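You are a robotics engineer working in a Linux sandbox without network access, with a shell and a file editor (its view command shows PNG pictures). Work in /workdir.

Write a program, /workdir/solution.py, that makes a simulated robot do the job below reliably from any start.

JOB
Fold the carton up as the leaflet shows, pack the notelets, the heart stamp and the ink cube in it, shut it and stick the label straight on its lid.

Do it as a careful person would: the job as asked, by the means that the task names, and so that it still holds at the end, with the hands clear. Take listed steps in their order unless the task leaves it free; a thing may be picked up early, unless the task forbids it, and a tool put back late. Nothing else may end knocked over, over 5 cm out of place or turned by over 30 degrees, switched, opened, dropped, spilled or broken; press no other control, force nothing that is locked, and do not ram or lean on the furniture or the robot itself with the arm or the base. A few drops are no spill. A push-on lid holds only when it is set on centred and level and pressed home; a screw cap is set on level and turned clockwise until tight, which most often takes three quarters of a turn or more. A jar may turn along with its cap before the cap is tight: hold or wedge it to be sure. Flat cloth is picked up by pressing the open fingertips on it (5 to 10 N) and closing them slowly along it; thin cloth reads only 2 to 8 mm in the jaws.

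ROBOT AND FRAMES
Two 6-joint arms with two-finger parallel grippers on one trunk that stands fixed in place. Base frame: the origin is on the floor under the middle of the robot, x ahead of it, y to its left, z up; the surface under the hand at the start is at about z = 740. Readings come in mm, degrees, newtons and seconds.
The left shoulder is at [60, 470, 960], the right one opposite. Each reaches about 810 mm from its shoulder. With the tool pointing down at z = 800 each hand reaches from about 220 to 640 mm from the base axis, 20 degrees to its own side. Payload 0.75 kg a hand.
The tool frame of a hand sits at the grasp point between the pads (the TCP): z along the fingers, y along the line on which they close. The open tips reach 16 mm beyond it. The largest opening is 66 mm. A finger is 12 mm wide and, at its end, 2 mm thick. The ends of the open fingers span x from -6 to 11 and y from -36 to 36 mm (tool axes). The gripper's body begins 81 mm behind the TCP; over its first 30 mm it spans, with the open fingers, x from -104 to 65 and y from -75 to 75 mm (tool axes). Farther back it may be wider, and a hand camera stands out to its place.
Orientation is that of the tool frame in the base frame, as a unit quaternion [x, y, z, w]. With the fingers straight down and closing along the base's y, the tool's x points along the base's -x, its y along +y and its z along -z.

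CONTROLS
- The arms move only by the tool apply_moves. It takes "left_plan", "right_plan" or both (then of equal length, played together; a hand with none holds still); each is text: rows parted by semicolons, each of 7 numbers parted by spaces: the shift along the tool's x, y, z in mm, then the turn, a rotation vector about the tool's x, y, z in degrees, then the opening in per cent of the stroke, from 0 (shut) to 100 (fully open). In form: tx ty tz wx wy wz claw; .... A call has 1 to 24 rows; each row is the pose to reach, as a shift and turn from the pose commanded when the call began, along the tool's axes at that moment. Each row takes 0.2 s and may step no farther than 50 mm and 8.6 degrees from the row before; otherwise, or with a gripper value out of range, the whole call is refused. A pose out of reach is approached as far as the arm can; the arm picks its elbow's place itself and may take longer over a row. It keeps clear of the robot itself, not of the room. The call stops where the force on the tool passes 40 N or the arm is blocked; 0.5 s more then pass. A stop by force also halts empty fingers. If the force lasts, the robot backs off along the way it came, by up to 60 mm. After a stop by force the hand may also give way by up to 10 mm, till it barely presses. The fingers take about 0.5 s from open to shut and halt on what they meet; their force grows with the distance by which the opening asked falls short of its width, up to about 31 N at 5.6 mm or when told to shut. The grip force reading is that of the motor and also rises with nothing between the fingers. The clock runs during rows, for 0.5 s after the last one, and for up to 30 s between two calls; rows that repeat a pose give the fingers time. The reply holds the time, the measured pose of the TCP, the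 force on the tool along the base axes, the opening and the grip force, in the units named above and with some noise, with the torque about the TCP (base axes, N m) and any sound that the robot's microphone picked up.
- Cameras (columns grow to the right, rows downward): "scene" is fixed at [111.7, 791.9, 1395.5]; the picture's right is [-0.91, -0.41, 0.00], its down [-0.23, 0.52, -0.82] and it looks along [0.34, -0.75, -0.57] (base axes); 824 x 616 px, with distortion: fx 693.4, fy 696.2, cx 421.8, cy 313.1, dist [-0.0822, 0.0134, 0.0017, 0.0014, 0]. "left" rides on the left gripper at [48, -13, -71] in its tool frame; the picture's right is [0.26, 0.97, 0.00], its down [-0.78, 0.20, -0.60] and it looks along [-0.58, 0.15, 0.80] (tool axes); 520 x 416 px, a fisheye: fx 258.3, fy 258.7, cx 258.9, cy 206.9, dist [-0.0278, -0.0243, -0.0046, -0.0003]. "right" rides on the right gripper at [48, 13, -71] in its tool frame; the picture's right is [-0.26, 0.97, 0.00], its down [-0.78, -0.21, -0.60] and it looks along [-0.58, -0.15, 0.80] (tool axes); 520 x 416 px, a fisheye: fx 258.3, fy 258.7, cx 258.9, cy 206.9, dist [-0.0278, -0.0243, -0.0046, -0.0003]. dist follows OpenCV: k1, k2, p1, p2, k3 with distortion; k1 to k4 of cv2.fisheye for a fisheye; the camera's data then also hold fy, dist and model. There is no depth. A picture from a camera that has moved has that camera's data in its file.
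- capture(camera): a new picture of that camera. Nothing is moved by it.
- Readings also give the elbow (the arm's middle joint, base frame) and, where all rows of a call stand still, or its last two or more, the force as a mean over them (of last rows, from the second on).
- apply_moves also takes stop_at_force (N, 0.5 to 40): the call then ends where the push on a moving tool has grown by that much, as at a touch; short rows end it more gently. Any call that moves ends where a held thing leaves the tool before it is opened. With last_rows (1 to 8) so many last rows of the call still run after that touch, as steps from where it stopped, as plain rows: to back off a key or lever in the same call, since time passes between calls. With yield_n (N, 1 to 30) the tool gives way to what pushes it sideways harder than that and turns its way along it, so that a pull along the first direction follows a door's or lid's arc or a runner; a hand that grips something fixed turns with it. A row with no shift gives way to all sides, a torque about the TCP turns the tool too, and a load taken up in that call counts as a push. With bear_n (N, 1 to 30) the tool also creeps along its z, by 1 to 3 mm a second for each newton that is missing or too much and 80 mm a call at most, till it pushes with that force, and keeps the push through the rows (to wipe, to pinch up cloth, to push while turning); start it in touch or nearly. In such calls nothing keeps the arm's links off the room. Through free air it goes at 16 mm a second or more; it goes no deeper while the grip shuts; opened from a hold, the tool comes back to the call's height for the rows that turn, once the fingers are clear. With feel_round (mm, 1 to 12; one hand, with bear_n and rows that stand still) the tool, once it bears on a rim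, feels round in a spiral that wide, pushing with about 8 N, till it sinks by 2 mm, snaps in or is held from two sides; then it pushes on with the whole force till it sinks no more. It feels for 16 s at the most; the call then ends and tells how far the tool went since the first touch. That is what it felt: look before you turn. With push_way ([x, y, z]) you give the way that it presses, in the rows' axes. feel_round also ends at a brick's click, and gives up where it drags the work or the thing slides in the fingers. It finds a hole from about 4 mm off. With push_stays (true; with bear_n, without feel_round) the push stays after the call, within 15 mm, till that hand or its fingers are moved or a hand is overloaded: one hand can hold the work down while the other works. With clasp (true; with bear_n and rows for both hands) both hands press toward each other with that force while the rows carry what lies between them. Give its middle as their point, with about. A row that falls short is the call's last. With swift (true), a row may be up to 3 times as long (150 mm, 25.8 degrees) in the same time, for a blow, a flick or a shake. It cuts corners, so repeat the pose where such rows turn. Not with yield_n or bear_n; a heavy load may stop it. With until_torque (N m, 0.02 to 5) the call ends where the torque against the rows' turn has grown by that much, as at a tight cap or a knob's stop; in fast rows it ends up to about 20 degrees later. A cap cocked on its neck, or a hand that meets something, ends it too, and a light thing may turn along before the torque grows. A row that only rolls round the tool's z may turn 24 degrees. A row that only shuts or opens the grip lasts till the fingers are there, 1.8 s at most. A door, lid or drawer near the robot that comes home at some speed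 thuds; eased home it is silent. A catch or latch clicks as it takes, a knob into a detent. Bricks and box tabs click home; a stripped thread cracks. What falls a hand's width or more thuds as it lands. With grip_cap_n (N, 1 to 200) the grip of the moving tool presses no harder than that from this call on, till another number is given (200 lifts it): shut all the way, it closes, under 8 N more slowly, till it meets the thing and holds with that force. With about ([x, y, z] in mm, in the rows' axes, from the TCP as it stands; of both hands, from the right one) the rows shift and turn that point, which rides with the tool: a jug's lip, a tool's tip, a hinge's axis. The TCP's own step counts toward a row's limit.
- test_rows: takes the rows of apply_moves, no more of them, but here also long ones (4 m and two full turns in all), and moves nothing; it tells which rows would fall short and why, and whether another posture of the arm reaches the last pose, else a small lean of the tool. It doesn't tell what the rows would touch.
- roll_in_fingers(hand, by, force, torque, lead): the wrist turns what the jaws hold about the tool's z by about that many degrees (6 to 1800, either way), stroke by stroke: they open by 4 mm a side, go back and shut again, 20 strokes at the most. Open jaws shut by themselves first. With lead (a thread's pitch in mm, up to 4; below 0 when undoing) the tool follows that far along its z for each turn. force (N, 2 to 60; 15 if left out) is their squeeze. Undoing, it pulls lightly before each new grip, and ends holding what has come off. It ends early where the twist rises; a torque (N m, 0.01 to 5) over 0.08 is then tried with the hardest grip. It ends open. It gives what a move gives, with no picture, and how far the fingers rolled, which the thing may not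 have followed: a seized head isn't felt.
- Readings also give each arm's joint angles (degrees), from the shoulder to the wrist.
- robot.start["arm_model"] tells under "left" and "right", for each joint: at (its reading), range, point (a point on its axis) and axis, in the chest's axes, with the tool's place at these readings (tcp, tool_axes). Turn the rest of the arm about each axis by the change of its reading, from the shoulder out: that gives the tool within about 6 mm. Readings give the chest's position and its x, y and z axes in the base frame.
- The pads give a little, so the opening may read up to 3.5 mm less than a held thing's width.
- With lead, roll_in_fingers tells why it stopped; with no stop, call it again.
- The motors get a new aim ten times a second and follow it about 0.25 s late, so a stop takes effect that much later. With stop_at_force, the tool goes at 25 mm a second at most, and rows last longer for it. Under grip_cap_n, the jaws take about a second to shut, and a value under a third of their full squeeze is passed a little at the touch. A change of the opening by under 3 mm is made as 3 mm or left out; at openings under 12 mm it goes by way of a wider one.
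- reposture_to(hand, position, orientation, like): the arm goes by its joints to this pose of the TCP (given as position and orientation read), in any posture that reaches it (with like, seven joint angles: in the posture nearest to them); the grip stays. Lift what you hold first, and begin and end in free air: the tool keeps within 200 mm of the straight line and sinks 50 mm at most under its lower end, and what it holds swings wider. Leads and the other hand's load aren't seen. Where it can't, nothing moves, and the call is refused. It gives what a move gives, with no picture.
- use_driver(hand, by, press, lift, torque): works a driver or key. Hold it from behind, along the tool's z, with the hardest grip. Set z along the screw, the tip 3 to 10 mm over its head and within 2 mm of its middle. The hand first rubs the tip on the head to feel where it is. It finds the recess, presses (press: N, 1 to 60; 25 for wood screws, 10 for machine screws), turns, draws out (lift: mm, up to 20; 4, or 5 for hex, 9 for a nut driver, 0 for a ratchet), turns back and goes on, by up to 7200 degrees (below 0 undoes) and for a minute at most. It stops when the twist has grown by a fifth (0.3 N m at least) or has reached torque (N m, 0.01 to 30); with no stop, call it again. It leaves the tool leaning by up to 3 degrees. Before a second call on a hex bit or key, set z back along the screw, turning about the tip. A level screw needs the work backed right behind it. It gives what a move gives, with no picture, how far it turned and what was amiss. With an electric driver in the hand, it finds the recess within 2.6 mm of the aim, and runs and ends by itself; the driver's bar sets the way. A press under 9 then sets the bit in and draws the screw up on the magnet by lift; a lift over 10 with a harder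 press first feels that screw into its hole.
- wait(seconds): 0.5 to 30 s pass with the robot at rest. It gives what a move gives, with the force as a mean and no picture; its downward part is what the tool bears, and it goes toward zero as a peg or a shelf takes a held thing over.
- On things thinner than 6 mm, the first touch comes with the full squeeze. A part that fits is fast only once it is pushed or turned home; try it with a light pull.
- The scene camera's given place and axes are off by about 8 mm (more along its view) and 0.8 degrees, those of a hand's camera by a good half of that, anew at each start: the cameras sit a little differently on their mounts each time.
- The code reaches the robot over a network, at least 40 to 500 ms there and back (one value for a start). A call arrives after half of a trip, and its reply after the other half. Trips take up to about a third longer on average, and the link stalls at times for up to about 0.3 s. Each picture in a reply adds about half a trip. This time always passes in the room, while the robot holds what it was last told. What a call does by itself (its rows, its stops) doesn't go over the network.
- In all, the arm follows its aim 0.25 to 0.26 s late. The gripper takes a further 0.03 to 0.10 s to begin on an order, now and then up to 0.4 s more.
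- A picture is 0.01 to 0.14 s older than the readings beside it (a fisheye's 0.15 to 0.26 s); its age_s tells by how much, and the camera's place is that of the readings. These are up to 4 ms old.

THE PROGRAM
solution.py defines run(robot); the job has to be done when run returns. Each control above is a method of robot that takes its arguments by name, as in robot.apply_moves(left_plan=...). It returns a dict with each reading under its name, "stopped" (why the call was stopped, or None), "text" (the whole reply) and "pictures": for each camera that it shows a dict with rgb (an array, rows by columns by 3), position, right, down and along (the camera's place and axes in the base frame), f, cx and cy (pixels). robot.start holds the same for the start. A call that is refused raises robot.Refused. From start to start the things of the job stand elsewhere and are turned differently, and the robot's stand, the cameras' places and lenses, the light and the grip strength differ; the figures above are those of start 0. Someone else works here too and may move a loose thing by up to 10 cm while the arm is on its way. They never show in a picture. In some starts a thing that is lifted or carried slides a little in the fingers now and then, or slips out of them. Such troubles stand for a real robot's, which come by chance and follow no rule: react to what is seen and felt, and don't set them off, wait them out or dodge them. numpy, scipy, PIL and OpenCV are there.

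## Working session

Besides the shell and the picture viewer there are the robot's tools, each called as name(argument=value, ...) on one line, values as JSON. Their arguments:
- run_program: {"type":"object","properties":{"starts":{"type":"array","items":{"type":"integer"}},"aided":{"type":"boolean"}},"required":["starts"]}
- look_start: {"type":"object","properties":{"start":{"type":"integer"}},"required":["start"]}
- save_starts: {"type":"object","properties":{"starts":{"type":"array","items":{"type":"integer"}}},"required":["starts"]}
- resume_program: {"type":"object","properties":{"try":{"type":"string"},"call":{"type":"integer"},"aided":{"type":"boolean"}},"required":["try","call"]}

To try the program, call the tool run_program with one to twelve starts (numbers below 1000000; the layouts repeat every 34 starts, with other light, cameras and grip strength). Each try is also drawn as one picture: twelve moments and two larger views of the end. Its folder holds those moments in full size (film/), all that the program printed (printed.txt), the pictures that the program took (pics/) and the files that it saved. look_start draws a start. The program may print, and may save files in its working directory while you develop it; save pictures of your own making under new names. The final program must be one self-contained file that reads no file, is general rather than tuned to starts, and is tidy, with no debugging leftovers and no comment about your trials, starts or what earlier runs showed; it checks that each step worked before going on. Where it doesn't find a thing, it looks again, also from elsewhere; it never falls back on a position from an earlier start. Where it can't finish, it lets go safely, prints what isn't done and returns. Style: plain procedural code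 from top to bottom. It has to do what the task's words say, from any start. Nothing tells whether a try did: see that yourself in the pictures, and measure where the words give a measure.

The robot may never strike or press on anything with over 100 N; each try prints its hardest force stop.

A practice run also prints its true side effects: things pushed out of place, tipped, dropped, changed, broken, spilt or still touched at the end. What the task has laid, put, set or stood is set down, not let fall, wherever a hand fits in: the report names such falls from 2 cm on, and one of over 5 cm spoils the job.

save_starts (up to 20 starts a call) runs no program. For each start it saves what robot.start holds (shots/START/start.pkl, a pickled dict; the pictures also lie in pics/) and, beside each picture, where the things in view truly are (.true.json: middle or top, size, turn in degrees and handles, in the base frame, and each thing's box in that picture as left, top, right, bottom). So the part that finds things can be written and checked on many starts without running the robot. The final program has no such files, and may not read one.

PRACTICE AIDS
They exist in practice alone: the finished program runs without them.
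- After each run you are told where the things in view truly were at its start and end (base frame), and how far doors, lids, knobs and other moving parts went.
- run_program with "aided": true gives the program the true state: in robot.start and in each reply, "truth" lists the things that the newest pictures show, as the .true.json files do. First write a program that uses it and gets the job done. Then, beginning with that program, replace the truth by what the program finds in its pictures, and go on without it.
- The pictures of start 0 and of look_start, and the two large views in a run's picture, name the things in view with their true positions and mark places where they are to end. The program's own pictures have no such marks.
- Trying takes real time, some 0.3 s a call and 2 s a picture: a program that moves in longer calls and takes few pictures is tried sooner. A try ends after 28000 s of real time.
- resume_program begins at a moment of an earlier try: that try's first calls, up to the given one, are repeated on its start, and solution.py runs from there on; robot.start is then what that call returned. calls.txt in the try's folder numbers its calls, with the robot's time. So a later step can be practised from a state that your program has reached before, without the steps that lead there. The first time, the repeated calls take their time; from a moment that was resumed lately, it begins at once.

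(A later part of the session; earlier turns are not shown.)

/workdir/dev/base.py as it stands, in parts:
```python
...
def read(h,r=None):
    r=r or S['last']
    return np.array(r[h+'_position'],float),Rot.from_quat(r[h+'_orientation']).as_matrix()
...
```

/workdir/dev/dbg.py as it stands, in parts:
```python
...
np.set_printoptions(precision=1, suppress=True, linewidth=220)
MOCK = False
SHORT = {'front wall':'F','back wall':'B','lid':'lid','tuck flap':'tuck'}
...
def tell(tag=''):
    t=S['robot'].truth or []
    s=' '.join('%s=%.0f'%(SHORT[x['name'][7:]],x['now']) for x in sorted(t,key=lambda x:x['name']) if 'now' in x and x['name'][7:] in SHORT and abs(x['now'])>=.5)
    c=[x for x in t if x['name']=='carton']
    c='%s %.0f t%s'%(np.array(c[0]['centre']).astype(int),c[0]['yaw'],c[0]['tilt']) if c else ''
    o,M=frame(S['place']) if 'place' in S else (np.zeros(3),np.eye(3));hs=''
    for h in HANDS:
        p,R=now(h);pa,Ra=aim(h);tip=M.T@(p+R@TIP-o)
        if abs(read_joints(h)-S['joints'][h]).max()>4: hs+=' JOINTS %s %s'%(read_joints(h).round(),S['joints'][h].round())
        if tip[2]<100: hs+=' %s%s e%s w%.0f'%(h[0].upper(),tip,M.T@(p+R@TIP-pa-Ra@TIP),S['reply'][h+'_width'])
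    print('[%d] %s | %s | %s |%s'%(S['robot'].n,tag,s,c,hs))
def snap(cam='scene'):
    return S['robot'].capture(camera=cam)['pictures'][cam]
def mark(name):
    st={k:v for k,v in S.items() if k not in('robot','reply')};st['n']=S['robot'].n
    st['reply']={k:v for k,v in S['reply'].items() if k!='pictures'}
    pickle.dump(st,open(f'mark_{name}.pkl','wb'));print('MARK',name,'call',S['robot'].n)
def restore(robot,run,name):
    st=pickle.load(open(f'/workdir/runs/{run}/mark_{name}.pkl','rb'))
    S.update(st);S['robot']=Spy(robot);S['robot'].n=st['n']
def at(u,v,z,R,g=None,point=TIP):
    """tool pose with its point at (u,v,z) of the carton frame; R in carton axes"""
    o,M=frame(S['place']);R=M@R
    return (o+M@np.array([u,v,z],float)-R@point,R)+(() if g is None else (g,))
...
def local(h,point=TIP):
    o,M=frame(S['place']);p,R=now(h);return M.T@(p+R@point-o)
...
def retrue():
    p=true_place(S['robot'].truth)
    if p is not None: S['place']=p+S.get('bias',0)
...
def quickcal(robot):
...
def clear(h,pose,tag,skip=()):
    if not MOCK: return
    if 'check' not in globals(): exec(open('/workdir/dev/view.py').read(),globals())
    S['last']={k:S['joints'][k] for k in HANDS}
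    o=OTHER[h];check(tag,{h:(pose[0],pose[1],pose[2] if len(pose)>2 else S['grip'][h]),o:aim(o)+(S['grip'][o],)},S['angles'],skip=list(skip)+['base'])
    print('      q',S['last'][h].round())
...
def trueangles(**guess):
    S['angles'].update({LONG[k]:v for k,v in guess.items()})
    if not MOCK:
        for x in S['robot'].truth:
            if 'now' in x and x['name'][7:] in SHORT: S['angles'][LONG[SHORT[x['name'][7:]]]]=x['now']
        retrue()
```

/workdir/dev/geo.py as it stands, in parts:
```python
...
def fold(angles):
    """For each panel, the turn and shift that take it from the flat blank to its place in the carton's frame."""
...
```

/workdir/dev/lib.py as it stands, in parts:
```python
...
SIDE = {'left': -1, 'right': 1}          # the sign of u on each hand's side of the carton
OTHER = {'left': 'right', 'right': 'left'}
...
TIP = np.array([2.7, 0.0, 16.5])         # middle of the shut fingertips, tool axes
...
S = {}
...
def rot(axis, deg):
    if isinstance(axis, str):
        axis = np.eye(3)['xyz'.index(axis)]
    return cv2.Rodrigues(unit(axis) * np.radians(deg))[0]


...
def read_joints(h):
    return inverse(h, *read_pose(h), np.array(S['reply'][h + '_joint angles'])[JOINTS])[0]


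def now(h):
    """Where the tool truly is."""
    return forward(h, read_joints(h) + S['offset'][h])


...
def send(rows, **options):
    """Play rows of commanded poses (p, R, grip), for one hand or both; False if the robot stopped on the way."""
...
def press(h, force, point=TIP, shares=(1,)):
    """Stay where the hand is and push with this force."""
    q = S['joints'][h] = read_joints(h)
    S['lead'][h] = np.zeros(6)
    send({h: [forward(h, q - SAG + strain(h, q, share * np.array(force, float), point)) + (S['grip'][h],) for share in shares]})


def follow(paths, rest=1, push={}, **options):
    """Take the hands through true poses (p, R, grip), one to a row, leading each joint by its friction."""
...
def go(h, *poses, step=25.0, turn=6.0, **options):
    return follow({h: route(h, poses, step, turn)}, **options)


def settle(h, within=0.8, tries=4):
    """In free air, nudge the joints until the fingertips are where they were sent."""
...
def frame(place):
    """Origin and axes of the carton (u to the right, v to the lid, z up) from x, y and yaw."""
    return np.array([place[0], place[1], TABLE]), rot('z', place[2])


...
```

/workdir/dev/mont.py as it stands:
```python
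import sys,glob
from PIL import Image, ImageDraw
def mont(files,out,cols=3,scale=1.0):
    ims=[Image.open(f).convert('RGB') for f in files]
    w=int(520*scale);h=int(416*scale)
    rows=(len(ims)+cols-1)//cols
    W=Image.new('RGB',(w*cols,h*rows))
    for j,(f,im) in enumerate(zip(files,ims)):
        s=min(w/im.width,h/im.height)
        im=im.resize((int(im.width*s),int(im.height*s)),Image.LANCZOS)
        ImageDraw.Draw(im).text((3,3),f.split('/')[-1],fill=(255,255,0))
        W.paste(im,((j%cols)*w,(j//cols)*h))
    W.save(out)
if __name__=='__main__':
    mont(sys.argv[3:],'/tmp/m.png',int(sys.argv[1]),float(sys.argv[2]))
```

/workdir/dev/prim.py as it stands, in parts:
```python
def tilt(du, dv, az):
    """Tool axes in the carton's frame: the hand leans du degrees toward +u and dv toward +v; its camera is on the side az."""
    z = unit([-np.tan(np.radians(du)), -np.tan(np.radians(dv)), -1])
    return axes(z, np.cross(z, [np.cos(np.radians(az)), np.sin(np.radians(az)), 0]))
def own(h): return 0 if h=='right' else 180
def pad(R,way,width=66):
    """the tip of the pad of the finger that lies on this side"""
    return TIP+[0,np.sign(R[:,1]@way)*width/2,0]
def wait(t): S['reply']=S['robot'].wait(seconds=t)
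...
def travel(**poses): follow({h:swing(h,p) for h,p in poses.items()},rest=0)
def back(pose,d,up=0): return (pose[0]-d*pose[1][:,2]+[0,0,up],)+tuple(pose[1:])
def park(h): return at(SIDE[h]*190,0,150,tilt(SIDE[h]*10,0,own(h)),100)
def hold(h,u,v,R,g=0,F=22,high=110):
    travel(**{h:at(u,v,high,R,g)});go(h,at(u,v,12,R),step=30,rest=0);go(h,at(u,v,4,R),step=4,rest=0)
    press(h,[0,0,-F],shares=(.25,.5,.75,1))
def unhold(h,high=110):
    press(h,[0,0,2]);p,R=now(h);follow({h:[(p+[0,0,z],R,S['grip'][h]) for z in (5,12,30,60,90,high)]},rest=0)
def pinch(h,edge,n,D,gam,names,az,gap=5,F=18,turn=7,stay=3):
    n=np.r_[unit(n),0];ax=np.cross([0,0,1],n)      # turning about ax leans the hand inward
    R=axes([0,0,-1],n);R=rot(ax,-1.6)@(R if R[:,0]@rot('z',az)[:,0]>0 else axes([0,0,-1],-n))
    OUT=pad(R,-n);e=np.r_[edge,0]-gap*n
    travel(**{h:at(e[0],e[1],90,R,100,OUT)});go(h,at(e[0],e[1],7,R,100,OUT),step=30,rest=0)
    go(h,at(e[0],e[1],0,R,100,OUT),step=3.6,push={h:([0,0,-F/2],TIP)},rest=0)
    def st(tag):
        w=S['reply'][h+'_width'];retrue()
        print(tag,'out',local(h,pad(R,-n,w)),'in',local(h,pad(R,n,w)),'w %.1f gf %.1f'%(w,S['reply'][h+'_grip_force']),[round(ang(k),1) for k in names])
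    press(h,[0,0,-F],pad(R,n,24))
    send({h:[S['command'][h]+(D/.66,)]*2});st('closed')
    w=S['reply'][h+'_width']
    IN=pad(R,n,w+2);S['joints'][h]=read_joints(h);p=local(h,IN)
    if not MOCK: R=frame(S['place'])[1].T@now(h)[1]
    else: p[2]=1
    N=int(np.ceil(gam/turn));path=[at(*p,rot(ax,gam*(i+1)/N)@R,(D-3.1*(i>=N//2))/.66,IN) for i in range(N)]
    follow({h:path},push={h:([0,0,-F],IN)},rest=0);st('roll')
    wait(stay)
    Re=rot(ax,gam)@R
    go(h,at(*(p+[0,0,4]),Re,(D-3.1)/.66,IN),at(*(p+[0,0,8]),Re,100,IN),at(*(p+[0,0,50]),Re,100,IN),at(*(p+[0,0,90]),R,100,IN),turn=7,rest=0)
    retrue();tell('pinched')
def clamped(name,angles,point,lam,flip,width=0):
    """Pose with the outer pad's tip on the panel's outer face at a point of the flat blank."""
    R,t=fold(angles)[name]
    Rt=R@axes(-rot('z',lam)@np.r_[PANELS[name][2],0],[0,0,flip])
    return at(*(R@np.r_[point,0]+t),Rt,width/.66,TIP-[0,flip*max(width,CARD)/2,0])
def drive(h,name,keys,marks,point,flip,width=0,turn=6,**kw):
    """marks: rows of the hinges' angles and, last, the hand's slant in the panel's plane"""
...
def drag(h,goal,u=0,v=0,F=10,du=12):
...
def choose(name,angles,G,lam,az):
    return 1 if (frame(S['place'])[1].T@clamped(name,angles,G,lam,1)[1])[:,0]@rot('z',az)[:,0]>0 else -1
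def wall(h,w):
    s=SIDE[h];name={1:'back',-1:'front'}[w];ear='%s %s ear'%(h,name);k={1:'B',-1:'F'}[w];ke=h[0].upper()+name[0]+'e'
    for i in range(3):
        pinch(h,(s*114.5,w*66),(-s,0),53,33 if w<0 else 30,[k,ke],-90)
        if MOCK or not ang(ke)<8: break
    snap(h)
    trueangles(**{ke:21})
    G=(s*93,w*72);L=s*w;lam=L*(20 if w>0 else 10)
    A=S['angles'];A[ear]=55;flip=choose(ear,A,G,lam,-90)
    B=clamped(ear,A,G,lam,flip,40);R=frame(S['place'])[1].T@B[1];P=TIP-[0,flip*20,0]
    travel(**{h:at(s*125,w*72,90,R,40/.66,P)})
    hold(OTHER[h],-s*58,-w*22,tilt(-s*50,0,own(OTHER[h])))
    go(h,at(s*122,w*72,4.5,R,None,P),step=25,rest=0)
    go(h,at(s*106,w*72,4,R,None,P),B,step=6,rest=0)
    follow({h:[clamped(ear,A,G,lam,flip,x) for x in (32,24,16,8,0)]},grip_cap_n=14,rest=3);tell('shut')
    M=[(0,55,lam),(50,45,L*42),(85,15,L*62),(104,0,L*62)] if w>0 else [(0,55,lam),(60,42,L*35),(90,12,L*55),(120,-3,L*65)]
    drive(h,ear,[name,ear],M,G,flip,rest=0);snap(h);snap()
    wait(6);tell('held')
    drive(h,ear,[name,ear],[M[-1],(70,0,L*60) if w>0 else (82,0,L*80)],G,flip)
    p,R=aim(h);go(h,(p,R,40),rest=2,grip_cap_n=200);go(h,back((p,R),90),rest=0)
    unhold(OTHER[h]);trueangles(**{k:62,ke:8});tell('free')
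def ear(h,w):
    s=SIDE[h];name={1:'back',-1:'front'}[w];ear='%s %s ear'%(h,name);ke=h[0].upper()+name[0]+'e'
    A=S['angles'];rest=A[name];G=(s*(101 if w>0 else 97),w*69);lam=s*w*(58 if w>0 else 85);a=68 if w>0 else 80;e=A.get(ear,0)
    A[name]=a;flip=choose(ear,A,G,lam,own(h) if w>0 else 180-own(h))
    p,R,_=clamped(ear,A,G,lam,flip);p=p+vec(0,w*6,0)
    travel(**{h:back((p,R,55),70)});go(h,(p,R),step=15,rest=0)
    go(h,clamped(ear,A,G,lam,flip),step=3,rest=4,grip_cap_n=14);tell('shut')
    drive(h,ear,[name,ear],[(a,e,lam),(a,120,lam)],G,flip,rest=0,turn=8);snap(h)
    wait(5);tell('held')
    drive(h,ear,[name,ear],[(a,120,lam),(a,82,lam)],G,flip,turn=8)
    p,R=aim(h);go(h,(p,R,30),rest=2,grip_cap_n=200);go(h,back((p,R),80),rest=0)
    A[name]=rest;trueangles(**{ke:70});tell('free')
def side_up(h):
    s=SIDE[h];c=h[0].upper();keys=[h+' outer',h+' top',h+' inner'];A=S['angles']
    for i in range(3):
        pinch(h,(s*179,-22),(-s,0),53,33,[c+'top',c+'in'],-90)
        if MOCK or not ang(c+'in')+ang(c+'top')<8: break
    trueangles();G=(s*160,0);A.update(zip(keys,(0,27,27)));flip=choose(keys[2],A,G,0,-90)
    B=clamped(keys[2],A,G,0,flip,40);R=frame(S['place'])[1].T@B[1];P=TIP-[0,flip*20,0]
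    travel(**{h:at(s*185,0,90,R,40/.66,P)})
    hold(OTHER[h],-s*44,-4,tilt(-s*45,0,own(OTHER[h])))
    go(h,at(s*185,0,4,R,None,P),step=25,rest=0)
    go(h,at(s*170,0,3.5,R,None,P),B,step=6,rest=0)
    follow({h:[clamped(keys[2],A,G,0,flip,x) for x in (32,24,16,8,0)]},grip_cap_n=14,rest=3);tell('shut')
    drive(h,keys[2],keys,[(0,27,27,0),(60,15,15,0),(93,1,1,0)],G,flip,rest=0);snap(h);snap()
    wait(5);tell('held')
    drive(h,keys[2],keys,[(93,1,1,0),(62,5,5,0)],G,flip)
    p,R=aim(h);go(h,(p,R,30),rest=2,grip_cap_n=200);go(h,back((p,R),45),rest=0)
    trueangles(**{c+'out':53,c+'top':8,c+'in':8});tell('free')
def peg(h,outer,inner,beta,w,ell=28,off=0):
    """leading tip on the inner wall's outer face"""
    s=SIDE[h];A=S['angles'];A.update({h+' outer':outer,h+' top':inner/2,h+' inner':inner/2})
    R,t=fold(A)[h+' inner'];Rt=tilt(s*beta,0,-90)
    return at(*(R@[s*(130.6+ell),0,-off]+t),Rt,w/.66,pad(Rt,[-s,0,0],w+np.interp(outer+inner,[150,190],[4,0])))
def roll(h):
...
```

View /tmp/m.png

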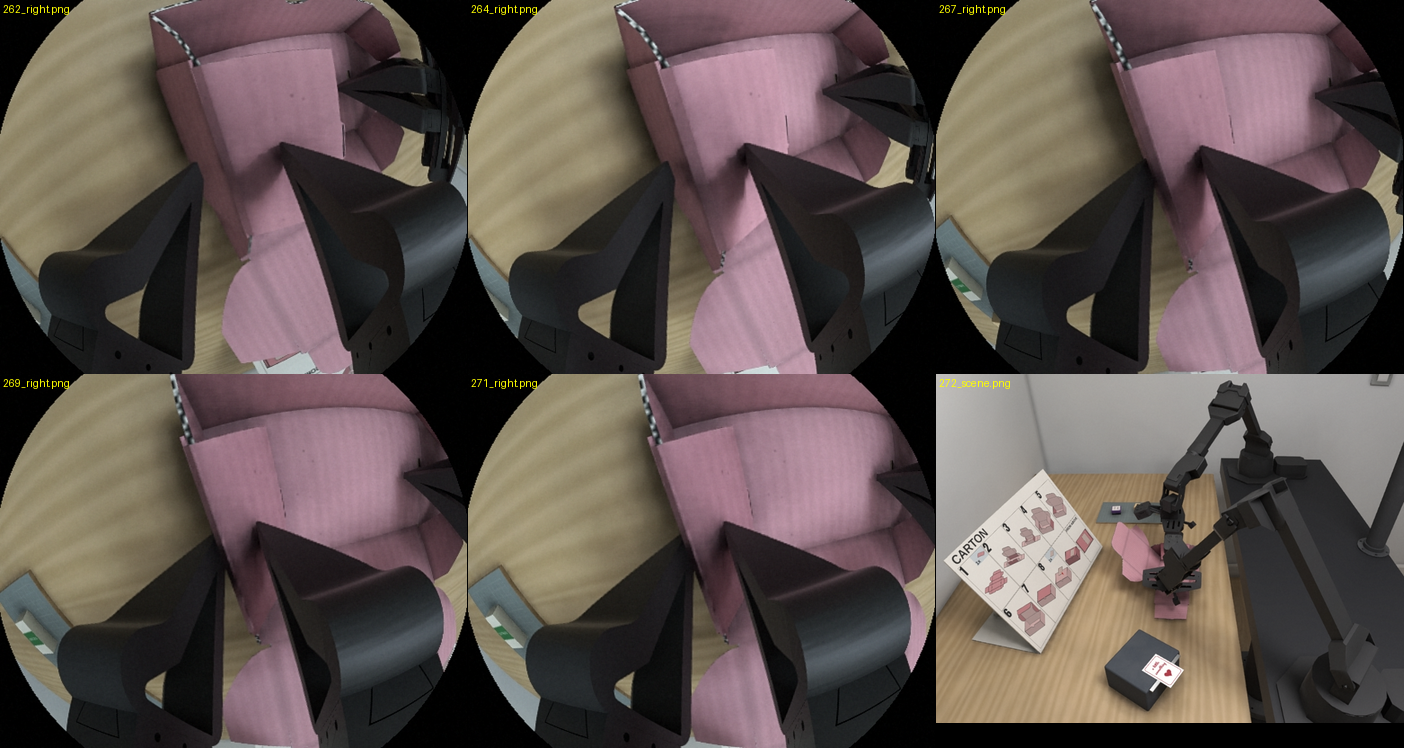

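```bash
cd /workdir/dev; python3 - <<'EOF'
s=open('prim.py').read()
a=s.index("    press(h,[0,0,-F],pad(R,n,24))");b=s.index("def clamped")
s=s[:a]+'''    press(h,[0,0,-F],pad(R,n,24),(.75,1))
    send({h:[S['command'][h]+(42/.66,)]*5},grip_cap_n=11);st('closed')
    w=S['reply'][h+'_width'] if not MOCK else 55
    IN=pad(R,n,w+1);S['joints'][h]=read_joints(h);p=local(h,IN)
    if not MOCK: R=frame(S['place'])[1].T@now(h)[1]
    else: p=np.r_[edge,1]+n*w
    N=int(np.ceil(gam/turn));path=[at(*p,rot(ax,gam*(i+1)/N)@R,42/.66,pad(R,n,w+1-3*((i+1)/N)**2)) for i in range(N)]
    follow({h:path},push={h:([0,0,-F],IN)},rest=0);st('roll')
    wait(stay)
    Re=rot(ax,gam)@R;w=S['reply'][h+'_width']
    go(h,at(*(p+[0,0,4]),Re,min(100,(w+3)/.66),IN),at(*(p+[0,0,8]),Re,100,IN),at(*(p+[0,0,50]),Re,100,IN),at(*(p+[0,0,90]),R,100,IN),turn=7,rest=0,grip_cap_n=200)
    retrue();tell('pinched')
'''+s[b:]
s=s.replace("G=(s*93,w*72);L=s*w","G=(s*(99 if w>0 else 93),w*71);L=s*w")
s=s.replace("(85,15,L*62),(104,0,L*62)] if w>0 else [(0,55,lam),(60,42,L*35),(90,12,L*55),(120,-3,L*65)]","(85,15,L*60),(104,0,L*60)] if w>0 else [(0,55,lam),(60,42,L*35),(90,10,L*62),(124,-5,L*62)]")
s=s.replace("drive(h,ear,[name,ear],M,G,flip,rest=0);snap(h);snap()","drive(h,ear,[name,ear],M[:3],G,flip,rest=0);drive(h,ear,[name,ear],M[2:],G,flip,rest=0,grip_cap_n=200);snap(h);snap()")
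s=s.replace("(70,0,L*60) if w>0 else (82,0,L*80)],G,flip)","(62,0,L*56) if w>0 else (82,0,L*75)],G,flip)")
s=s.replace("hold(OTHER[h],-s*44,-4,tilt(-s*45,0,own(OTHER[h])))","hold(OTHER[h],-s*15,0,tilt(-s*36,0,own(h)))")
s=s.replace("a=68 if w>0 else 80","a=63 if w>0 else 80")
open('prim.py','w').write(s)
EOF
cat > e11.py <<'EOF'
def run(robot):
    if MOCK: quickcal(robot)
    else: restore(robot,'005_start11','cal'); S['bias']=np.array([-0.2,-1.7,-0.7]); retrue()
    S['angles']={}
    travel(right=park('right'))
    drag('left',(352,66,-90),-35,5)
    wall('left',-1);travel(right=park('right'));wall('left',1);mark('walls')
    hold('right',110,0,tilt(40,0,0))
    ear('left',-1);ear('left',1)
    unhold('right');travel(right=park('right'),left=park('left'));snap('left');snap('right');mark('e2')
    drag('left',(352,0,-90),-115,0)
    hold('left',-115,0,tilt(-40,0,180))
    ear('right',-1);ear('right',1)
    unhold('left');travel(right=park('right'),left=park('left'));snap('left');snap('right');snap();mark('ears')
    side_up('right');mark('up')
EOF
./b e11.py 11 90 | cut -c1-150 | grep -v '^\[' | grep -v '^  *q' | grep -v ' ear \[ *\(80\|63\)'
```

```text
calibration [0. 0. 0. 0. 0. 0. 0. 0. 0. 0. 0. 0. 0. 0. 0. 0. 0. 0. 0. 0. 0. 0. 0. 0. 0. 0. 0.] 0
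MARK cal call 19
closed out [-107.5  -66.     0.3] in [-65.5 -66.    1.5] w 42.0 gf 0.0 [0.0, -0.0]
roll out [-100.   -66.    25.7] in [-64.2 -66.    3.9] w 42.0 gf 0.0 [0.0, -0.0]
left front ear [60. 42. 35.] | L lim 42 plat 83 table 56 | R lim 23 plat 118 table 14 right outer:5 | hands 158
left front ear [90. 10. 62.] | L lim 46 plat 70 table 63 | R lim 23 plat 118 table 14 right outer:5 | hands 157
left front ear [124.  -5.  62.] | L lim 33 plat 126 table 48 | R lim 23 plat 118 table 14 right outer:5 | hands 153
left front ear [82.  0. 75.] | L lim 47 plat 40 table 68 | R lim 23 plat 118 table 14 right outer:5 | hands 155
closed out [-107.5   66.     0.3] in [-65.5  66.    1.5] w 42.0 gf 0.0 [-0.0, 0.0]
roll out [-101.3   66.    23.6] in [-64.3  66.    3.6] w 42.0 gf 0.0 [-0.0, 0.0]
left back ear [ 50.  45. -42.] | L lim 38 plat 162 table 63 | R lim 26 plat 74 table 14 right outer:5 | hands 162
left back ear [ 85.  15. -60.] | L lim 41 plat 134 table 60 | R lim 26 plat 74 table 14 right outer:5 | hands 163
left back ear [104.   0. -60.] | L lim 43 plat 114 table 55 | R lim 26 plat 74 table 14 right outer:5 | hands 151
left back ear [ 62.   0. -56.] | L lim 25 plat 205 table 44 | R lim 26 plat 74 table 14 right outer:5 | hands 171
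MARK walls call 82
MARK e2 call 110
MARK ears call 146
closed out [172.  -22.    0.3] in [130.  -22.    1.5] w 42.0 gf 0.1 [nan, nan]
roll out [164.5 -22.   25.7] in [128.7 -22.    3.9] w 42.0 gf 0.1 [nan, nan]
right inner [60. 15. 15.  0.] | R lim 38 plat 134 table 126 | L lim 29 plat 96 table 36 | hands 81
right inner [93.  1.  1.  0.] | R lim 31 plat 136 table 132 | L lim 29 plat 96 table 36 | hands 60
right inner [62.  5.  5.  0.] | R lim 45 plat 133 table 120 | L lim 29 plat 96 table 36 | hands 123
MARK up call 170
start 11 time 353 calls 170
```

resume_program(try="005_start11", call=60, aided=true)

```text
start 11: the program ran to its end; ended at 429 s after 159 calls; force stops 0; side effects: stationery box is still touched; picture: runs/023_start11/film.png
truly, at the start (base frame, mm): carton middle [362.0, 33.0, 741.0], turned -90.0 degrees; notelets middle [407.0, -319.0, 755.0], turned -87.0 degrees; carton inside top [366.0, 33.0, 742.0], turned -90.0 degrees; heart stamp middle [497.0, -330.0, 757.0], turned -98.0 degrees; ink cube middle [577.0, -316.0, 755.0], turned -85.0 degrees; label middle [378.0, 384.0, 815.0], turned -123.0 degrees; carton left outer wall middle [362.0, 134.0, 741.0], turned to -0.0 degrees (shut 90.0, open 0.0); carton left front ear middle [292.0, 126.0, 741.0], turned to -0.0 degrees (shut 90.0, open 0.0); carton left wall top middle [362.0, 162.0, 741.0], turned to -0.0 degrees (shut 90.0, open 0.0); carton front wall middle [291.0, 33.0, 741.0], turned to 0.0 degrees (shut 90.0, open 0.0); carton left inner wall middle [362.0, 188.0, 741.0], turned to -0.0 degrees (shut 90.0, open 0.0); carton left back ear middle [431.0, 126.0, 741.0], turned to 0.0 degrees (shut 90.0, open 0.0); carton back wall middle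 [433.0, 33.0, 741.0], turned to -0.0 degrees (shut 90.0, open 0.0); carton right front ear middle [292.0, -60.0, 741.0], turned to -0.0 degrees (shut 90.0, open 0.0); carton left lid wing middle [504.0, 119.0, 741.0], turned to 0.0 degrees (shut 90.0, open 0.0); carton right outer wall middle [362.0, -68.0, 741.0], turned to -0.0 degrees (shut 90.0, open 0.0)
truly, at the end (base frame, mm): carton middle [351.0, 10.0, 741.0], turned -92.0 degrees; notelets middle [407.0, -319.0, 755.0], turned -87.0 degrees; carton inside top [355.0, 10.0, 742.0], turned -92.0 degrees; heart stamp middle [497.0, -330.0, 757.0], turned -98.0 degrees; ink cube middle [577.0, -316.0, 755.0], turned -85.0 degrees; label middle [378.0, 384.0, 815.0], turned -123.0 degrees; carton front wall middle [295.0, 12.0, 763.0], turned to 66.1 degrees (shut 90.0, open 0.0); carton back wall middle [413.0, 8.0, 761.0], turned to 51.4 degrees (shut 90.0, open 0.0); carton left front ear middle [315.0, 91.0, 770.0], turned to 69.1 degrees (shut 90.0, open 0.0); carton right inner wall middle [347.0, -110.0, 806.0], turned to 16.2 degrees (shut 90.0, open 0.0); carton left back ear middle [400.0, 89.0, 771.0], turned to 69.2 degrees (shut 90.0, open 0.0); carton left outer wall middle [354.0, 111.0, 741.0], turned to 0.4 degrees (shut 90.0, open 0.0); carton right wall top middle [348.0, -99.0, 781.0], turned to 0.4 degrees (shut 90.0, open 0.0); carton left wall top middle [355.0, 138.0, 741.0], turned to 1.1 degrees (shut 90.0, open 0.0); carton right front ear middle [310.0, -68.0, 770.0], turned to 72.9 degrees (shut 90.0, open 0.0); carton right back ear middle [395.0, -72.0, 771.0], turned to 68.9 degrees (shut 90.0, open 0.0)
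truly, parts that move: carton left outer wall turns from 90 (shut) to 0 (open) degrees: -0 at the start, -0.2 to 1 on the way, 0.4 at the end; carton left front ear turns from 90 (shut) to 0 (open) degrees: -0 at the start, -4.1 to 119.9 on the way, 69.1 at the end; carton left wall top turns from 90 (shut) to 0 (open) degrees: -0 at the start, -0.1 to 1.9 on the way, 1.1 at the end; carton front wall turns from 90 (shut) to 0 (open) degrees: 0 at the start, 0 to 80.3 on the way, 66.1 at the end; carton left inner wall turns from 90 (shut) to 0 (open) degrees: -0 at the start, -0.1 to -0 on the way, -0 at the end; carton left back ear turns from 90 (shut) to 0 (open) degrees: 0 at the start, 0 to 120.1 on the way, 69.2 at the end; carton back wall turns from 90 (shut) to 0 (open) degrees: -0 at the start, -0.1 to 61.4 on the way, 51.4 at the end; carton right front ear turns from 90 (shut) to 0 (open) degrees: -0 at the start, -1.2 to 124.6 on the way, 72.9 at the end
[ 2.1  0.7 -2.6] w0
[145] free | B=55 F=72 Lfe=69 Rbe=-1 Rwing=1 Rtop=2 | [356  56 741] -90 t0 | R[110.2   1.5   4.5] e[ 2.1  0.8 -2.6] w0
[148] shut | Lbe=11 Lwing=0 Rbe=-1 Rtop=2 | [356  56 742] -90 t1 | L[-100.3   51.6   23.5] e[ 0.1 -0.  -0.2] w1 R[110.2   1.6   4.5] e[ 2.1  0.9 -2.6] w0
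[151] held | B=61 Lbe=120 Lfe=69 Lwing=0 Rbe=-1 Rout=1 Rtop=2 | [356  56 742] -90 t1 | L[-59.5  36.1  32.8] e[0.1 1.  0.7] w1 R[110.2   1.6   4.5] e[ 2.   0.9 -2.5] w0
[154] free | Lbe=69 Lfe=69 Lwing=0 lid=-2 Rbe=-1 Rwing=1 Rtop=2 | [356  56 741] -90 t0 | R[109.9   1.6   4.5] e[ 1.9  0.9 -2.5] w0
MARK e2 call 159
[166] dragged | B=52 F=72 Lbe=69 Lfe=69 Lwing=0 lid=-1 Rwing=1 | [353   2 741] -89 t0 | L[-111.5   -2.1   94.7] e[0.8 1.2 3.2] w66
[174] shut | F=80 Lbe=69 Lfe=69 Ltop=1 Rfe=-0 Rtop=1 | [353   2 741] -89 t0 | L[-117.     2.9    3.7] e[-3.8  2.2 -3.8] w0 R[ 96.1 -49.4  25.6] e[-0.9  0.5  2.2] w1
[177] held | F=80 Lbe=69 Lfe=69 Ltop=2 Rbe=-1 Rfe=120 Rtop=1 | [353   2 741] -89 t0 | L[-117.     3.     3.7] e[-3.8  2.3 -3.8] w0 R[ 60.7 -29.2  29. ] e[-0.9  0.7  2. ] w1
[180] free | F=72 Lbe=69 Lfe=69 Ltop=2 Rfe=69 Rtop=1 | [353   2 741] -89 t0 | L[-116.8    3.2    3.7] e[-3.8  2.3 -3.8] w0
[183] shut | Lbe=69 Lfe=69 Ltop=2 Rbe=-2 Rwing=1 Rtop=1 | [353   2 742] -89 t0 | L[-116.8    3.2    3.7] e[-3.8  2.3 -3.8] w0 R[100.2  56.8  19.4] e[-0.7 -0.1 -1.6] w2
[186] held | B=61 Lbe=69 Lfe=69 Lout=1 Ltop=2 Rbe=119 Rfe=69 Rwing=1 | [352   2 743] -89 t1 | L[-116.8    3.2    3.7] e[-3.8  2.3 -3.8] w0 R[59.6 34.5 32.5] e[-0.  -0.7  0.4] w1
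[189] free | Lbe=69 Lfe=69 Ltop=2 lid=-2 Rbe=69 Rfe=69 Rwing=1 | [352   2 741] -89 t0 | L[-117.1    3.2    3.7] e[-3.8  2.3 -3.8] w0
MARK ears call 195
closed out [178.  -26.   -0.8] in [123.3 -26.2   0.4] w 54.7 gf 8.8 [1.4, -0.0]
roll out [168.3 -26.3  28.5] in [123.6 -26.4   1.2] w 52.4 gf 8.7 [1.9, 37.3]
[203] pinched | Lfe=69 Ltop=1 Rbe=69 Rfe=73 Rin=17 Rwing=1 Rtop=1 | [352  10 741] -91 t0 | R[162.4 -22.4  91. ] e[-0.1 -0.8  1.2] w66
[212] shut | B=54 F=66 Lbe=69 Lfe=69 Rbe=69 Rfe=73 Rin=34 Rout=9 Rtop=9 | [351  10 741] -92 t0 | L[-15.1   0.9   3.1] e[-1.5 -0.7 -3.3] w0 R[145.3  -1.3  30.1] e[-2.  -1.3  3.3] w1
[216] held | B=51 F=66 Lbe=69 Lfe=69 Rbe=91 Rfe=92 Rin=7 Rout=91 Rtop=-2 | [351  10 741] -92 t0 | L[-15.2   0.7   2.8] e[-1.6 -0.9 -3.6] w0 R[71.8 -2.1 80.5] e[ 1.7 -2.1 -4.3] w1
[219] free | B=51 F=66 Lbe=69 Lfe=69 Ltop=1 Rbe=69 Rfe=73 Rin=16 | [351  10 741] -92 t0 | L[-15.4   1.6   2.8] e[-1.6 -0.9 -3.6] w0
MARK up call 219
```

```bash
cd /workdir/dev; cat >> prim.py <<'EOF'
def ear_top(h,name,a,d=35):
    A=dict(S['angles']);A[name]=a;R,t=fold(A)['%s %s ear'%(h,name)]
    return R@[SIDE[h]*(73.4+d),(1 if name=='back' else -1)*(93.5-(d-18.6)*.647),.75]+t
def brace(h,F=6):
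    s=SIDE[h];A=S['angles'];R=tilt(s*18,0,own(h));f,b=A['front'],A['back'];path=[]
    for a in np.linspace(min(f,b),93,10):
        pf,pb=ear_top(h,'front',max(a,f)),ear_top(h,'back',max(a,b));w=min(66,pb[1]-pf[1]-2)
        c=(pf+pb)/2
        if a<f: c=pb-[0,w/2+1,0]
        if a<b: c=pf+[0,w/2+1,0]
        path.append(at(*(c+[0,0,1.5]),R,w/.66))
    travel(**{h:back(path[0],0,60)});go(h,back(path[0],0,8),step=20,rest=1);settle(h);tell('over');snap(h)
    follow({h:[back(path[0],0,4),path[0]]},push={h:([0,0,-F/2],TIP)});tell('on')
    for i in (1,4,7):
        follow({h:path[i:i+3]},push={h:([0,0,-F],TIP)},rest=0);tell('pull')
    A['front']=A['back']=92
    snap(h)
    if MOCK: clear(h,path[-1],'brace')
EOF
cat > e12.py <<'EOF'
def run(robot):
    if MOCK: quickcal(robot);S['place']=np.array([355,3,-90.]);globals()['retrue']=lambda:0;S['angles']={};trueangles(F=64,B=48,Lfe=69,Lbe=69,Rfe=69,Rbe=69,Rout=53,Rin=16);travel(right=at(150,0,130,tilt(25,0,-90)))
    else: restore(robot,'023_start11','up');unhold('left');snap('left');trueangles(Rout=53)
    brace('left');mark('braced')
    roll('right');mark('roll')
EOF
./b e12.py 11 70 | cut -c1-180 | grep -v '^\[' | grep -v '^  *q'
```

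```text
calibration [0. 0. 0. 0. 0. 0. 0. 0. 0. 0. 0. 0. 0. 0. 0. 0. 0. 0. 0. 0. 0. 0. 0. 0. 0. 0. 0.] 0
MARK cal call 19
brace | L lim 38 plat 109 table 79 left front ear:2 left back ear:2 left wing:4 | R lim 56 plat 167 table 155 | hands 143
MARK braced call 28
Traceback (most recent call last):
  File "/workdir/dev/mock.py", line 48, in <module>
    m=Mock(n,mod);mod.run(m);print('start',n,'time %.0f calls %d'%(m.t,m.calls))
                  ~~~~~~~^^^
  File "/workdir/solution.py", line 717, in run
    roll('right');mark('roll')
    ~~~~^^^^^^^^^
  File "/workdir/solution.py", line 685, in roll
    s=SIDE[h];c=h[0].upper();A=S['angles'];o=A[h+' outer'];i=A[h+' top']+A[h+' inner']
                                                             ~^^^^^^^^^^
KeyError: 'right top'
```

```bash
cd /workdir/dev; sed -i 's/Rout=53,Rin=16/Rout=53,Rin=16,Rtop=0/' e12.py; ./b e12.py 11 70 | cut -c1-180 | grep -v '^\[' | grep -v '^  *q' | tail -4
```

```text
peg | R lim 31 plat 115 table 67 right front ear:5 right back ear:6 right outer:0 right top:4 right inner:2 | L lim 38 plat 109 table 79 left front ear:2 left back ear:2 left wing:
peg | R lim 28 plat 114 table 66 tuck:-0 right front ear:5 right back ear:6 right outer:1 right top:2 right inner:2 | L lim 38 plat 109 table 79 left front ear:2 left back ear:2 le
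MARK roll call 42
start 11 time 66 calls 42
```

resume_program(try="023_start11", call=219, aided=true)

```text
start 11: the program ran to its end; ended at 461 s after 28 calls; force stops 0; side effects: stationery box left back ear is still touched; stationery box right inner is still touched; stationery box flap is still touched; stationery box left dust is still touched; picture: runs/024_start11/film.png
truly, at the start (base frame, mm): carton middle [362.0, 33.0, 741.0], turned -90.0 degrees; notelets middle [407.0, -319.0, 755.0], turned -87.0 degrees; carton inside top [366.0, 33.0, 742.0], turned -90.0 degrees; heart stamp middle [497.0, -330.0, 757.0], turned -98.0 degrees; ink cube middle [577.0, -316.0, 755.0], turned -85.0 degrees; label middle [378.0, 384.0, 815.0], turned -123.0 degrees; carton left outer wall middle [362.0, 134.0, 741.0], turned to -0.0 degrees (shut 90.0, open 0.0); carton left front ear middle [292.0, 126.0, 741.0], turned to -0.0 degrees (shut 90.0, open 0.0); carton left wall top middle [362.0, 162.0, 741.0], turned to -0.0 degrees (shut 90.0, open 0.0); carton front wall middle [291.0, 33.0, 741.0], turned to 0.0 degrees (shut 90.0, open 0.0); carton left inner wall middle [362.0, 188.0, 741.0], turned to -0.0 degrees (shut 90.0, open 0.0); carton left back ear middle [431.0, 126.0, 741.0], turned to 0.0 degrees (shut 90.0, open 0.0); carton back wall middle [433.0, 33.0, 741.0], turned to -0.0 degrees (shut 90.0, open 0.0); carton right front ear middle [292.0, -60.0, 741.0], turned to -0.0 degrees (shut 90.0, open 0.0); carton left lid wing middle [504.0, 119.0, 741.0], turned to 0.0 degrees (shut 90.0, open 0.0); carton right outer wall middle [362.0, -68.0, 741.0], turned to -0.0 degrees (shut 90.0, open 0.0)
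truly, at the end (base frame, mm): carton middle [365.0, -8.0, 744.0], turned -78.0 degrees; notelets middle [407.0, -319.0, 755.0], turned -87.0 degrees; carton inside top [369.0, -7.0, 745.0], turned -78.0 degrees; heart stamp middle [497.0, -330.0, 757.0], turned -98.0 degrees; ink cube middle [577.0, -316.0, 755.0], turned -85.0 degrees; label middle [378.0, 384.0, 815.0], turned -123.0 degrees; carton right inner wall middle [378.0, -68.0, 778.0], turned to 108.5 degrees (shut 90.0, open 0.0); carton right wall top middle [381.0, -81.0, 798.0], turned to 43.6 degrees (shut 90.0, open 0.0); carton right outer wall middle [381.0, -82.0, 771.0], turned to 88.1 degrees (shut 90.0, open 0.0); carton right front ear middle [343.0, -87.0, 775.0], turned to 88.4 degrees (shut 90.0, open 0.0); carton left back ear middle [379.0, 85.0, 763.0], turned to 42.3 degrees (shut 90.0, open 0.0); carton right back ear middle [406.0, -74.0, 769.0], turned to 89.3 degrees (shut 90.0, open 0.0); carton left outer wall middle [345.0, 91.0, 741.0], turned to 2.1 degrees (shut 90.0, open 0.0); carton left wall top middle [339.0, 117.0, 741.0], turned to 1.1 degrees (shut 90.0, open 0.0); carton left front ear middle [311.0, 63.0, 769.0], turned to 69.0 degrees (shut 90.0, open 0.0); carton left inner wall middle [334.0, 143.0, 741.0], turned to -0.0 degrees (shut 90.0, open 0.0)
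truly, parts that move: carton left outer wall turns from 90 (shut) to 0 (open) degrees: -0 at the start, -0.2 to 6.6 on the way, 2.1 at the end; carton left front ear turns from 90 (shut) to 0 (open) degrees: -0 at the start, -4.1 to 119.9 on the way, 69 at the end; carton left wall top turns from 90 (shut) to 0 (open) degrees: -0 at the start, -0.1 to 1.9 on the way, 1.1 at the end; carton front wall turns from 90 (shut) to 0 (open) degrees: 0 at the start, 0 to 80.3 on the way, 66.1 at the end; carton left inner wall turns from 90 (shut) to 0 (open) degrees: -0 at the start, -0.1 to -0 on the way, -0 at the end; carton left back ear turns from 90 (shut) to 0 (open) degrees: 0 at the start, 0 to 120.1 on the way, 42.3 at the end; carton back wall turns from 90 (shut) to 0 (open) degrees: -0 at the start, -0.1 to 63.1 on the way, 63.1 at the end; carton right front ear turns from 90 (shut) to 0 (open) degrees: -0 at the start, -1.2 to 124.6 on the way, 88.4 at the end
[227] over | B=51 Lbe=69 Lfe=69 Ltop=1 Rin=16 Rout=50 | [351  10 741] -92 t0 | L[-85.5   9.5  59.7] e[0.3 0.1 0.2] w66
[229] on | B=51 F=66 Lbe=69 Lfe=69 Ltop=1 Rin=16 | [351  10 741] -92 t0 | L[-87.1   7.2  49.1] e[-1.3 -2.3 -2.4] w66
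[230] pull | B=63 Lbe=62 Lfe=69 Lout=0 Ltop=1 Rin=16 Rwing=1 | [352   7 741] -90 t0 | L[-90.   -0.9  45.4] e[-4.2 -1.2 -4.1] w61
[231] pull | Lbe=54 Lfe=69 Lout=4 Ltop=1 Rfe=73 Rin=16 Rwing=1 | [356  -2 746] -83 t4 | L[-89.5  -4.   39.8] e[-3.6 -4.  -4.9] w39
[232] pull | Lbe=54 Lfe=69 Lout=7 Ltop=1 Rfe=73 Rin=16 Rwing=1 | [357  -4 750] -83 t7 | L[-89.8  -5.2  32.8] e[-3.9 -5.2 -4.5] w21
MARK braced call 233
[235] peg [88. 40. 25. 38. 27.] | Lbe=46 Lfe=69 Lwing=-1 Lout=1 Ltop=1 Rfe=84 Rin=61 Rwing=1 Rout=80 Rtop=8 | [359  -5 741] -83 t0 | L[-89.8  -5.7  31.1] e[-4.  -5.7 -6.2] w21 R[79.2 -0.9 71.2] e[ 0.3 -0.9  3. ] w38
[237] peg [90. 90. 22. 35. 26.] | Lbe=47 Lfe=69 Lwing=-1 Lout=1 Ltop=1 Rbe=89 Rfe=86 Rin=69 Rout=82 Rtop=55 | [360  -4 741] -82 t0 | L[-89.8  -5.8  30.9] e[-3.9 -5.8 -6.4] w21 R[61.5 -0.3 54.4] e[-1.4 -0.3  6.1] w35
[239] peg [ 90. 120.  18.  31.  28.] | Lbe=47 Lfe=69 Lwing=-1 Lout=1 Ltop=1 Rbe=89 Rfe=88 Rin=90 Rout=86 Rtop=51 | [360  -4 741] -82 t0 | L[-89.8  -5.9  30.8] e[-3.9 -5.9 -6.5] w21 R[57.4  0.1 43.3] e[-4.2  0.1  8.2] w31
[241] peg [ 90. 150.  10.  20.  32.] | Lbe=47 Lfe=69 Lwing=-1 Lout=1 Ltop=1 Rbe=89 Rfe=88 Rin=100 Rout=87 Rtop=48 | [360  -4 741] -82 t0 | L[-89.5  -6.   30.6] e[-3.6 -6.  -6.7] w21 R[58.7  0.1 30.4] e[-5.4  0.1  7.5] w19
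[243] peg [ 90. 172.   2.  10.  33.] | Lbe=42 Lfe=69 Lout=2 Ltop=1 Rbe=89 Rfe=88 Rin=106 Rout=88 Rtop=45 | [366  -8 743] -78 t2 | L[-89.5  -6.4  30.1] e[-3.6 -6.4 -7.2] w21 R[65.8 11.6 30.7] e[-4.7 11.6 12.4] w13
[245] shut | Lbe=42 Lfe=69 Lout=2 Ltop=1 Rbe=89 Rfe=88 Rin=108 Rout=88 Rtop=44 | [365  -8 744] -78 t2 | L[-90.   -6.2  30.2] e[-4.1 -6.2 -7.1] w21 R[71.1 10.3 26.5] e[-2.2 10.3  9.5] w0
MARK roll call 247
```

```bash
cd /workdir; python3 dev/mont.py 3 0.9 $(ls runs/024_start11/pics/*.png | sed -n '2,4p') $(ls runs/024_start11/pics/*.png | tail -3)
```

```text
(no output)
```

View /tmp/m.png

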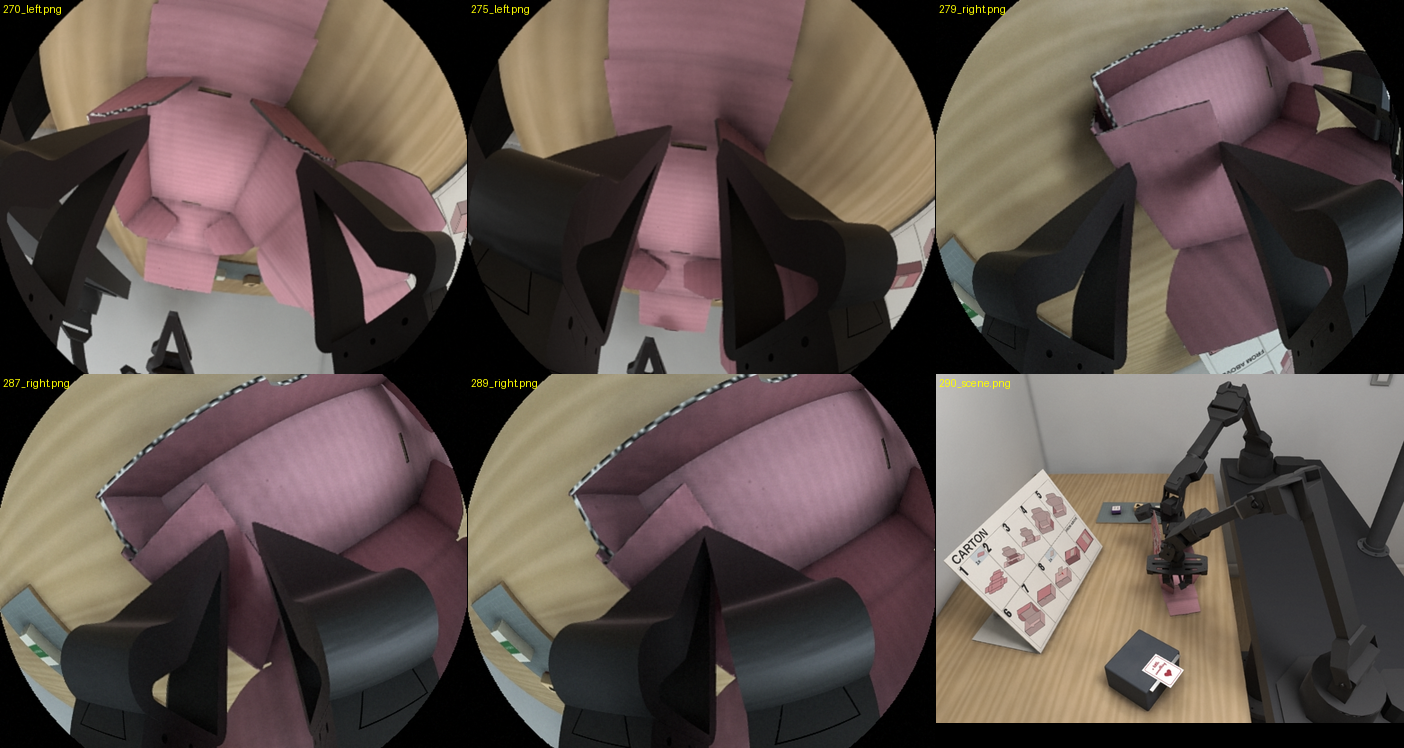

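```bash
cd /workdir/dev; python3 - <<'EOF'
s=open('prim.py').read()
s=s.replace("pinch(h,(s*179,-22),(-s,0),53,33,","pinch(h,(s*181,6),(-s,0),53,28,")
s+='''
def hold_ear(h,w,F=10):
    s=SIDE[h];name={1:'back',-1:'front'}[w];ear='%s %s ear'%(h,name)
    A=S['angles'];G=(s*(101 if w>0 else 97),w*69);lam=s*w*(60 if w>0 else 80);a=A[name];e=A[ear]
    flip=choose(ear,A,G,lam,-90)
    p,R,_=clamped(ear,A,G,lam,flip)
    travel(**{h:back((p,R,40),70)});go(h,(p,R),step=15,rest=0)
    go(h,(p,R,0),rest=3,grip_cap_n=200);tell('shut')
    drive(h,ear,[name,ear],[(a,e,lam),(92,e,s*w*72)],G,flip,rest=0)
    press(h,[0,0,-F]);tell('upright')
def roll(h):
    s=SIDE[h];c=h[0].upper();A=S['angles'];o=A[h+' outer'];i=A[h+' top']+A[h+' inner']
    a=peg(h,o,i,32,38,off=12)
    go(h,back(a,45),a,step=15,rest=0)
    M=np.array([(o,i,32,38,28),(88,40,25,38,28),(90,90,22,39,30),(90,120,18,36,33),(90,145,12,26,36),(90,165,6,14,36)],float)
    for a,b in zip(M,M[1:]):
        path=[peg(h,*(a+t*(b-a))) for t in np.arange(1,7)/6]
        if MOCK: clear(h,path[-1],'peg',[])
        follow({h:path},rest=0);tell('peg %s'%b)
    snap(h)
    R=tilt(0,0,-90)
    go(h,at(s*73,0,17,R,0),rest=4);tell('shut');snap(h);snap()
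'''
open('prim.py','w').write(s)
s=open('dbg.py').read()
s=s.replace("if 'now' in x and x['name'][7:] in SHORT and abs(x['now'])>=.5)","if 'now' in x and x['name'][7:] in SHORT and abs(x['now']-TOLD.get(x['name'],0))>=2 and [TOLD.update({x['name']:x['now']})])").replace("MOCK = False","MOCK = False;TOLD={}")
open('dbg.py','w').write(s)
EOF
cat > e12.py <<'EOF'
def run(robot):
    if MOCK: quickcal(robot);S['place']=np.array([355,3,-90.]);globals()['retrue']=lambda:0;S['angles']={};trueangles(F=72,B=52,Lfe=69,Lbe=69,Rfe=69,Rbe=69)
    else: restore(robot,'023_start11','ears')
    side_up('right');unhold('left');snap('left');trueangles(Rout=53);mark('up')
    hold_ear('left',1);mark('held')
    roll('right');mark('roll')
    wait(5);tell('5 s')
EOF
./b e12.py 11 70 | cut -c1-220 | grep -v '^\[' | grep -v '^  *q' | tail -12
```

```text
right inner [93.  1.  1.  0.] | R lim 30 plat 139 table 132 | L lim 29 plat 99 table 36 | hands 60
right inner [62.  5.  5.  0.] | R lim 45 plat 136 table 120 | L lim 29 plat 99 table 36 | hands 123
MARK up call 45
left back ear [ 92.  69. -72.] | L lim 35 plat 103 table 63 tuck:-11 | R lim 51 plat 162 table 159 | hands 132
MARK held call 50
peg | R lim 42 plat 130 table 99 right inner:1 | L lim 35 plat 103 table 63 tuck:-11 left back ear:0 | hands 85
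peg | R lim 37 plat 121 table 80 right outer:4 right inner:2 | L lim 35 plat 103 table 63 tuck:-11 left back ear:0 | hands 60
peg | R lim 34 plat 117 table 68 right back ear:4 right outer:2 right inner:2 | L lim 35 plat 103 table 63 tuck:-11 left back ear:0 | hands 45
peg | R lim 31 plat 115 table 63 right front ear:6 right back ear:2 right outer:1 right inner:2 | L lim 35 plat 103 table 63 tuck:-11 left back ear:0 | hands 32
peg | R lim 29 plat 114 table 62 tuck:5 right back ear:4 right outer:1 right top:3 right inner:1 | L lim 35 plat 103 table 63 tuck:-11 left back ear:0 | hands 24
MARK roll call 60
start 11 time 119 calls 61
```

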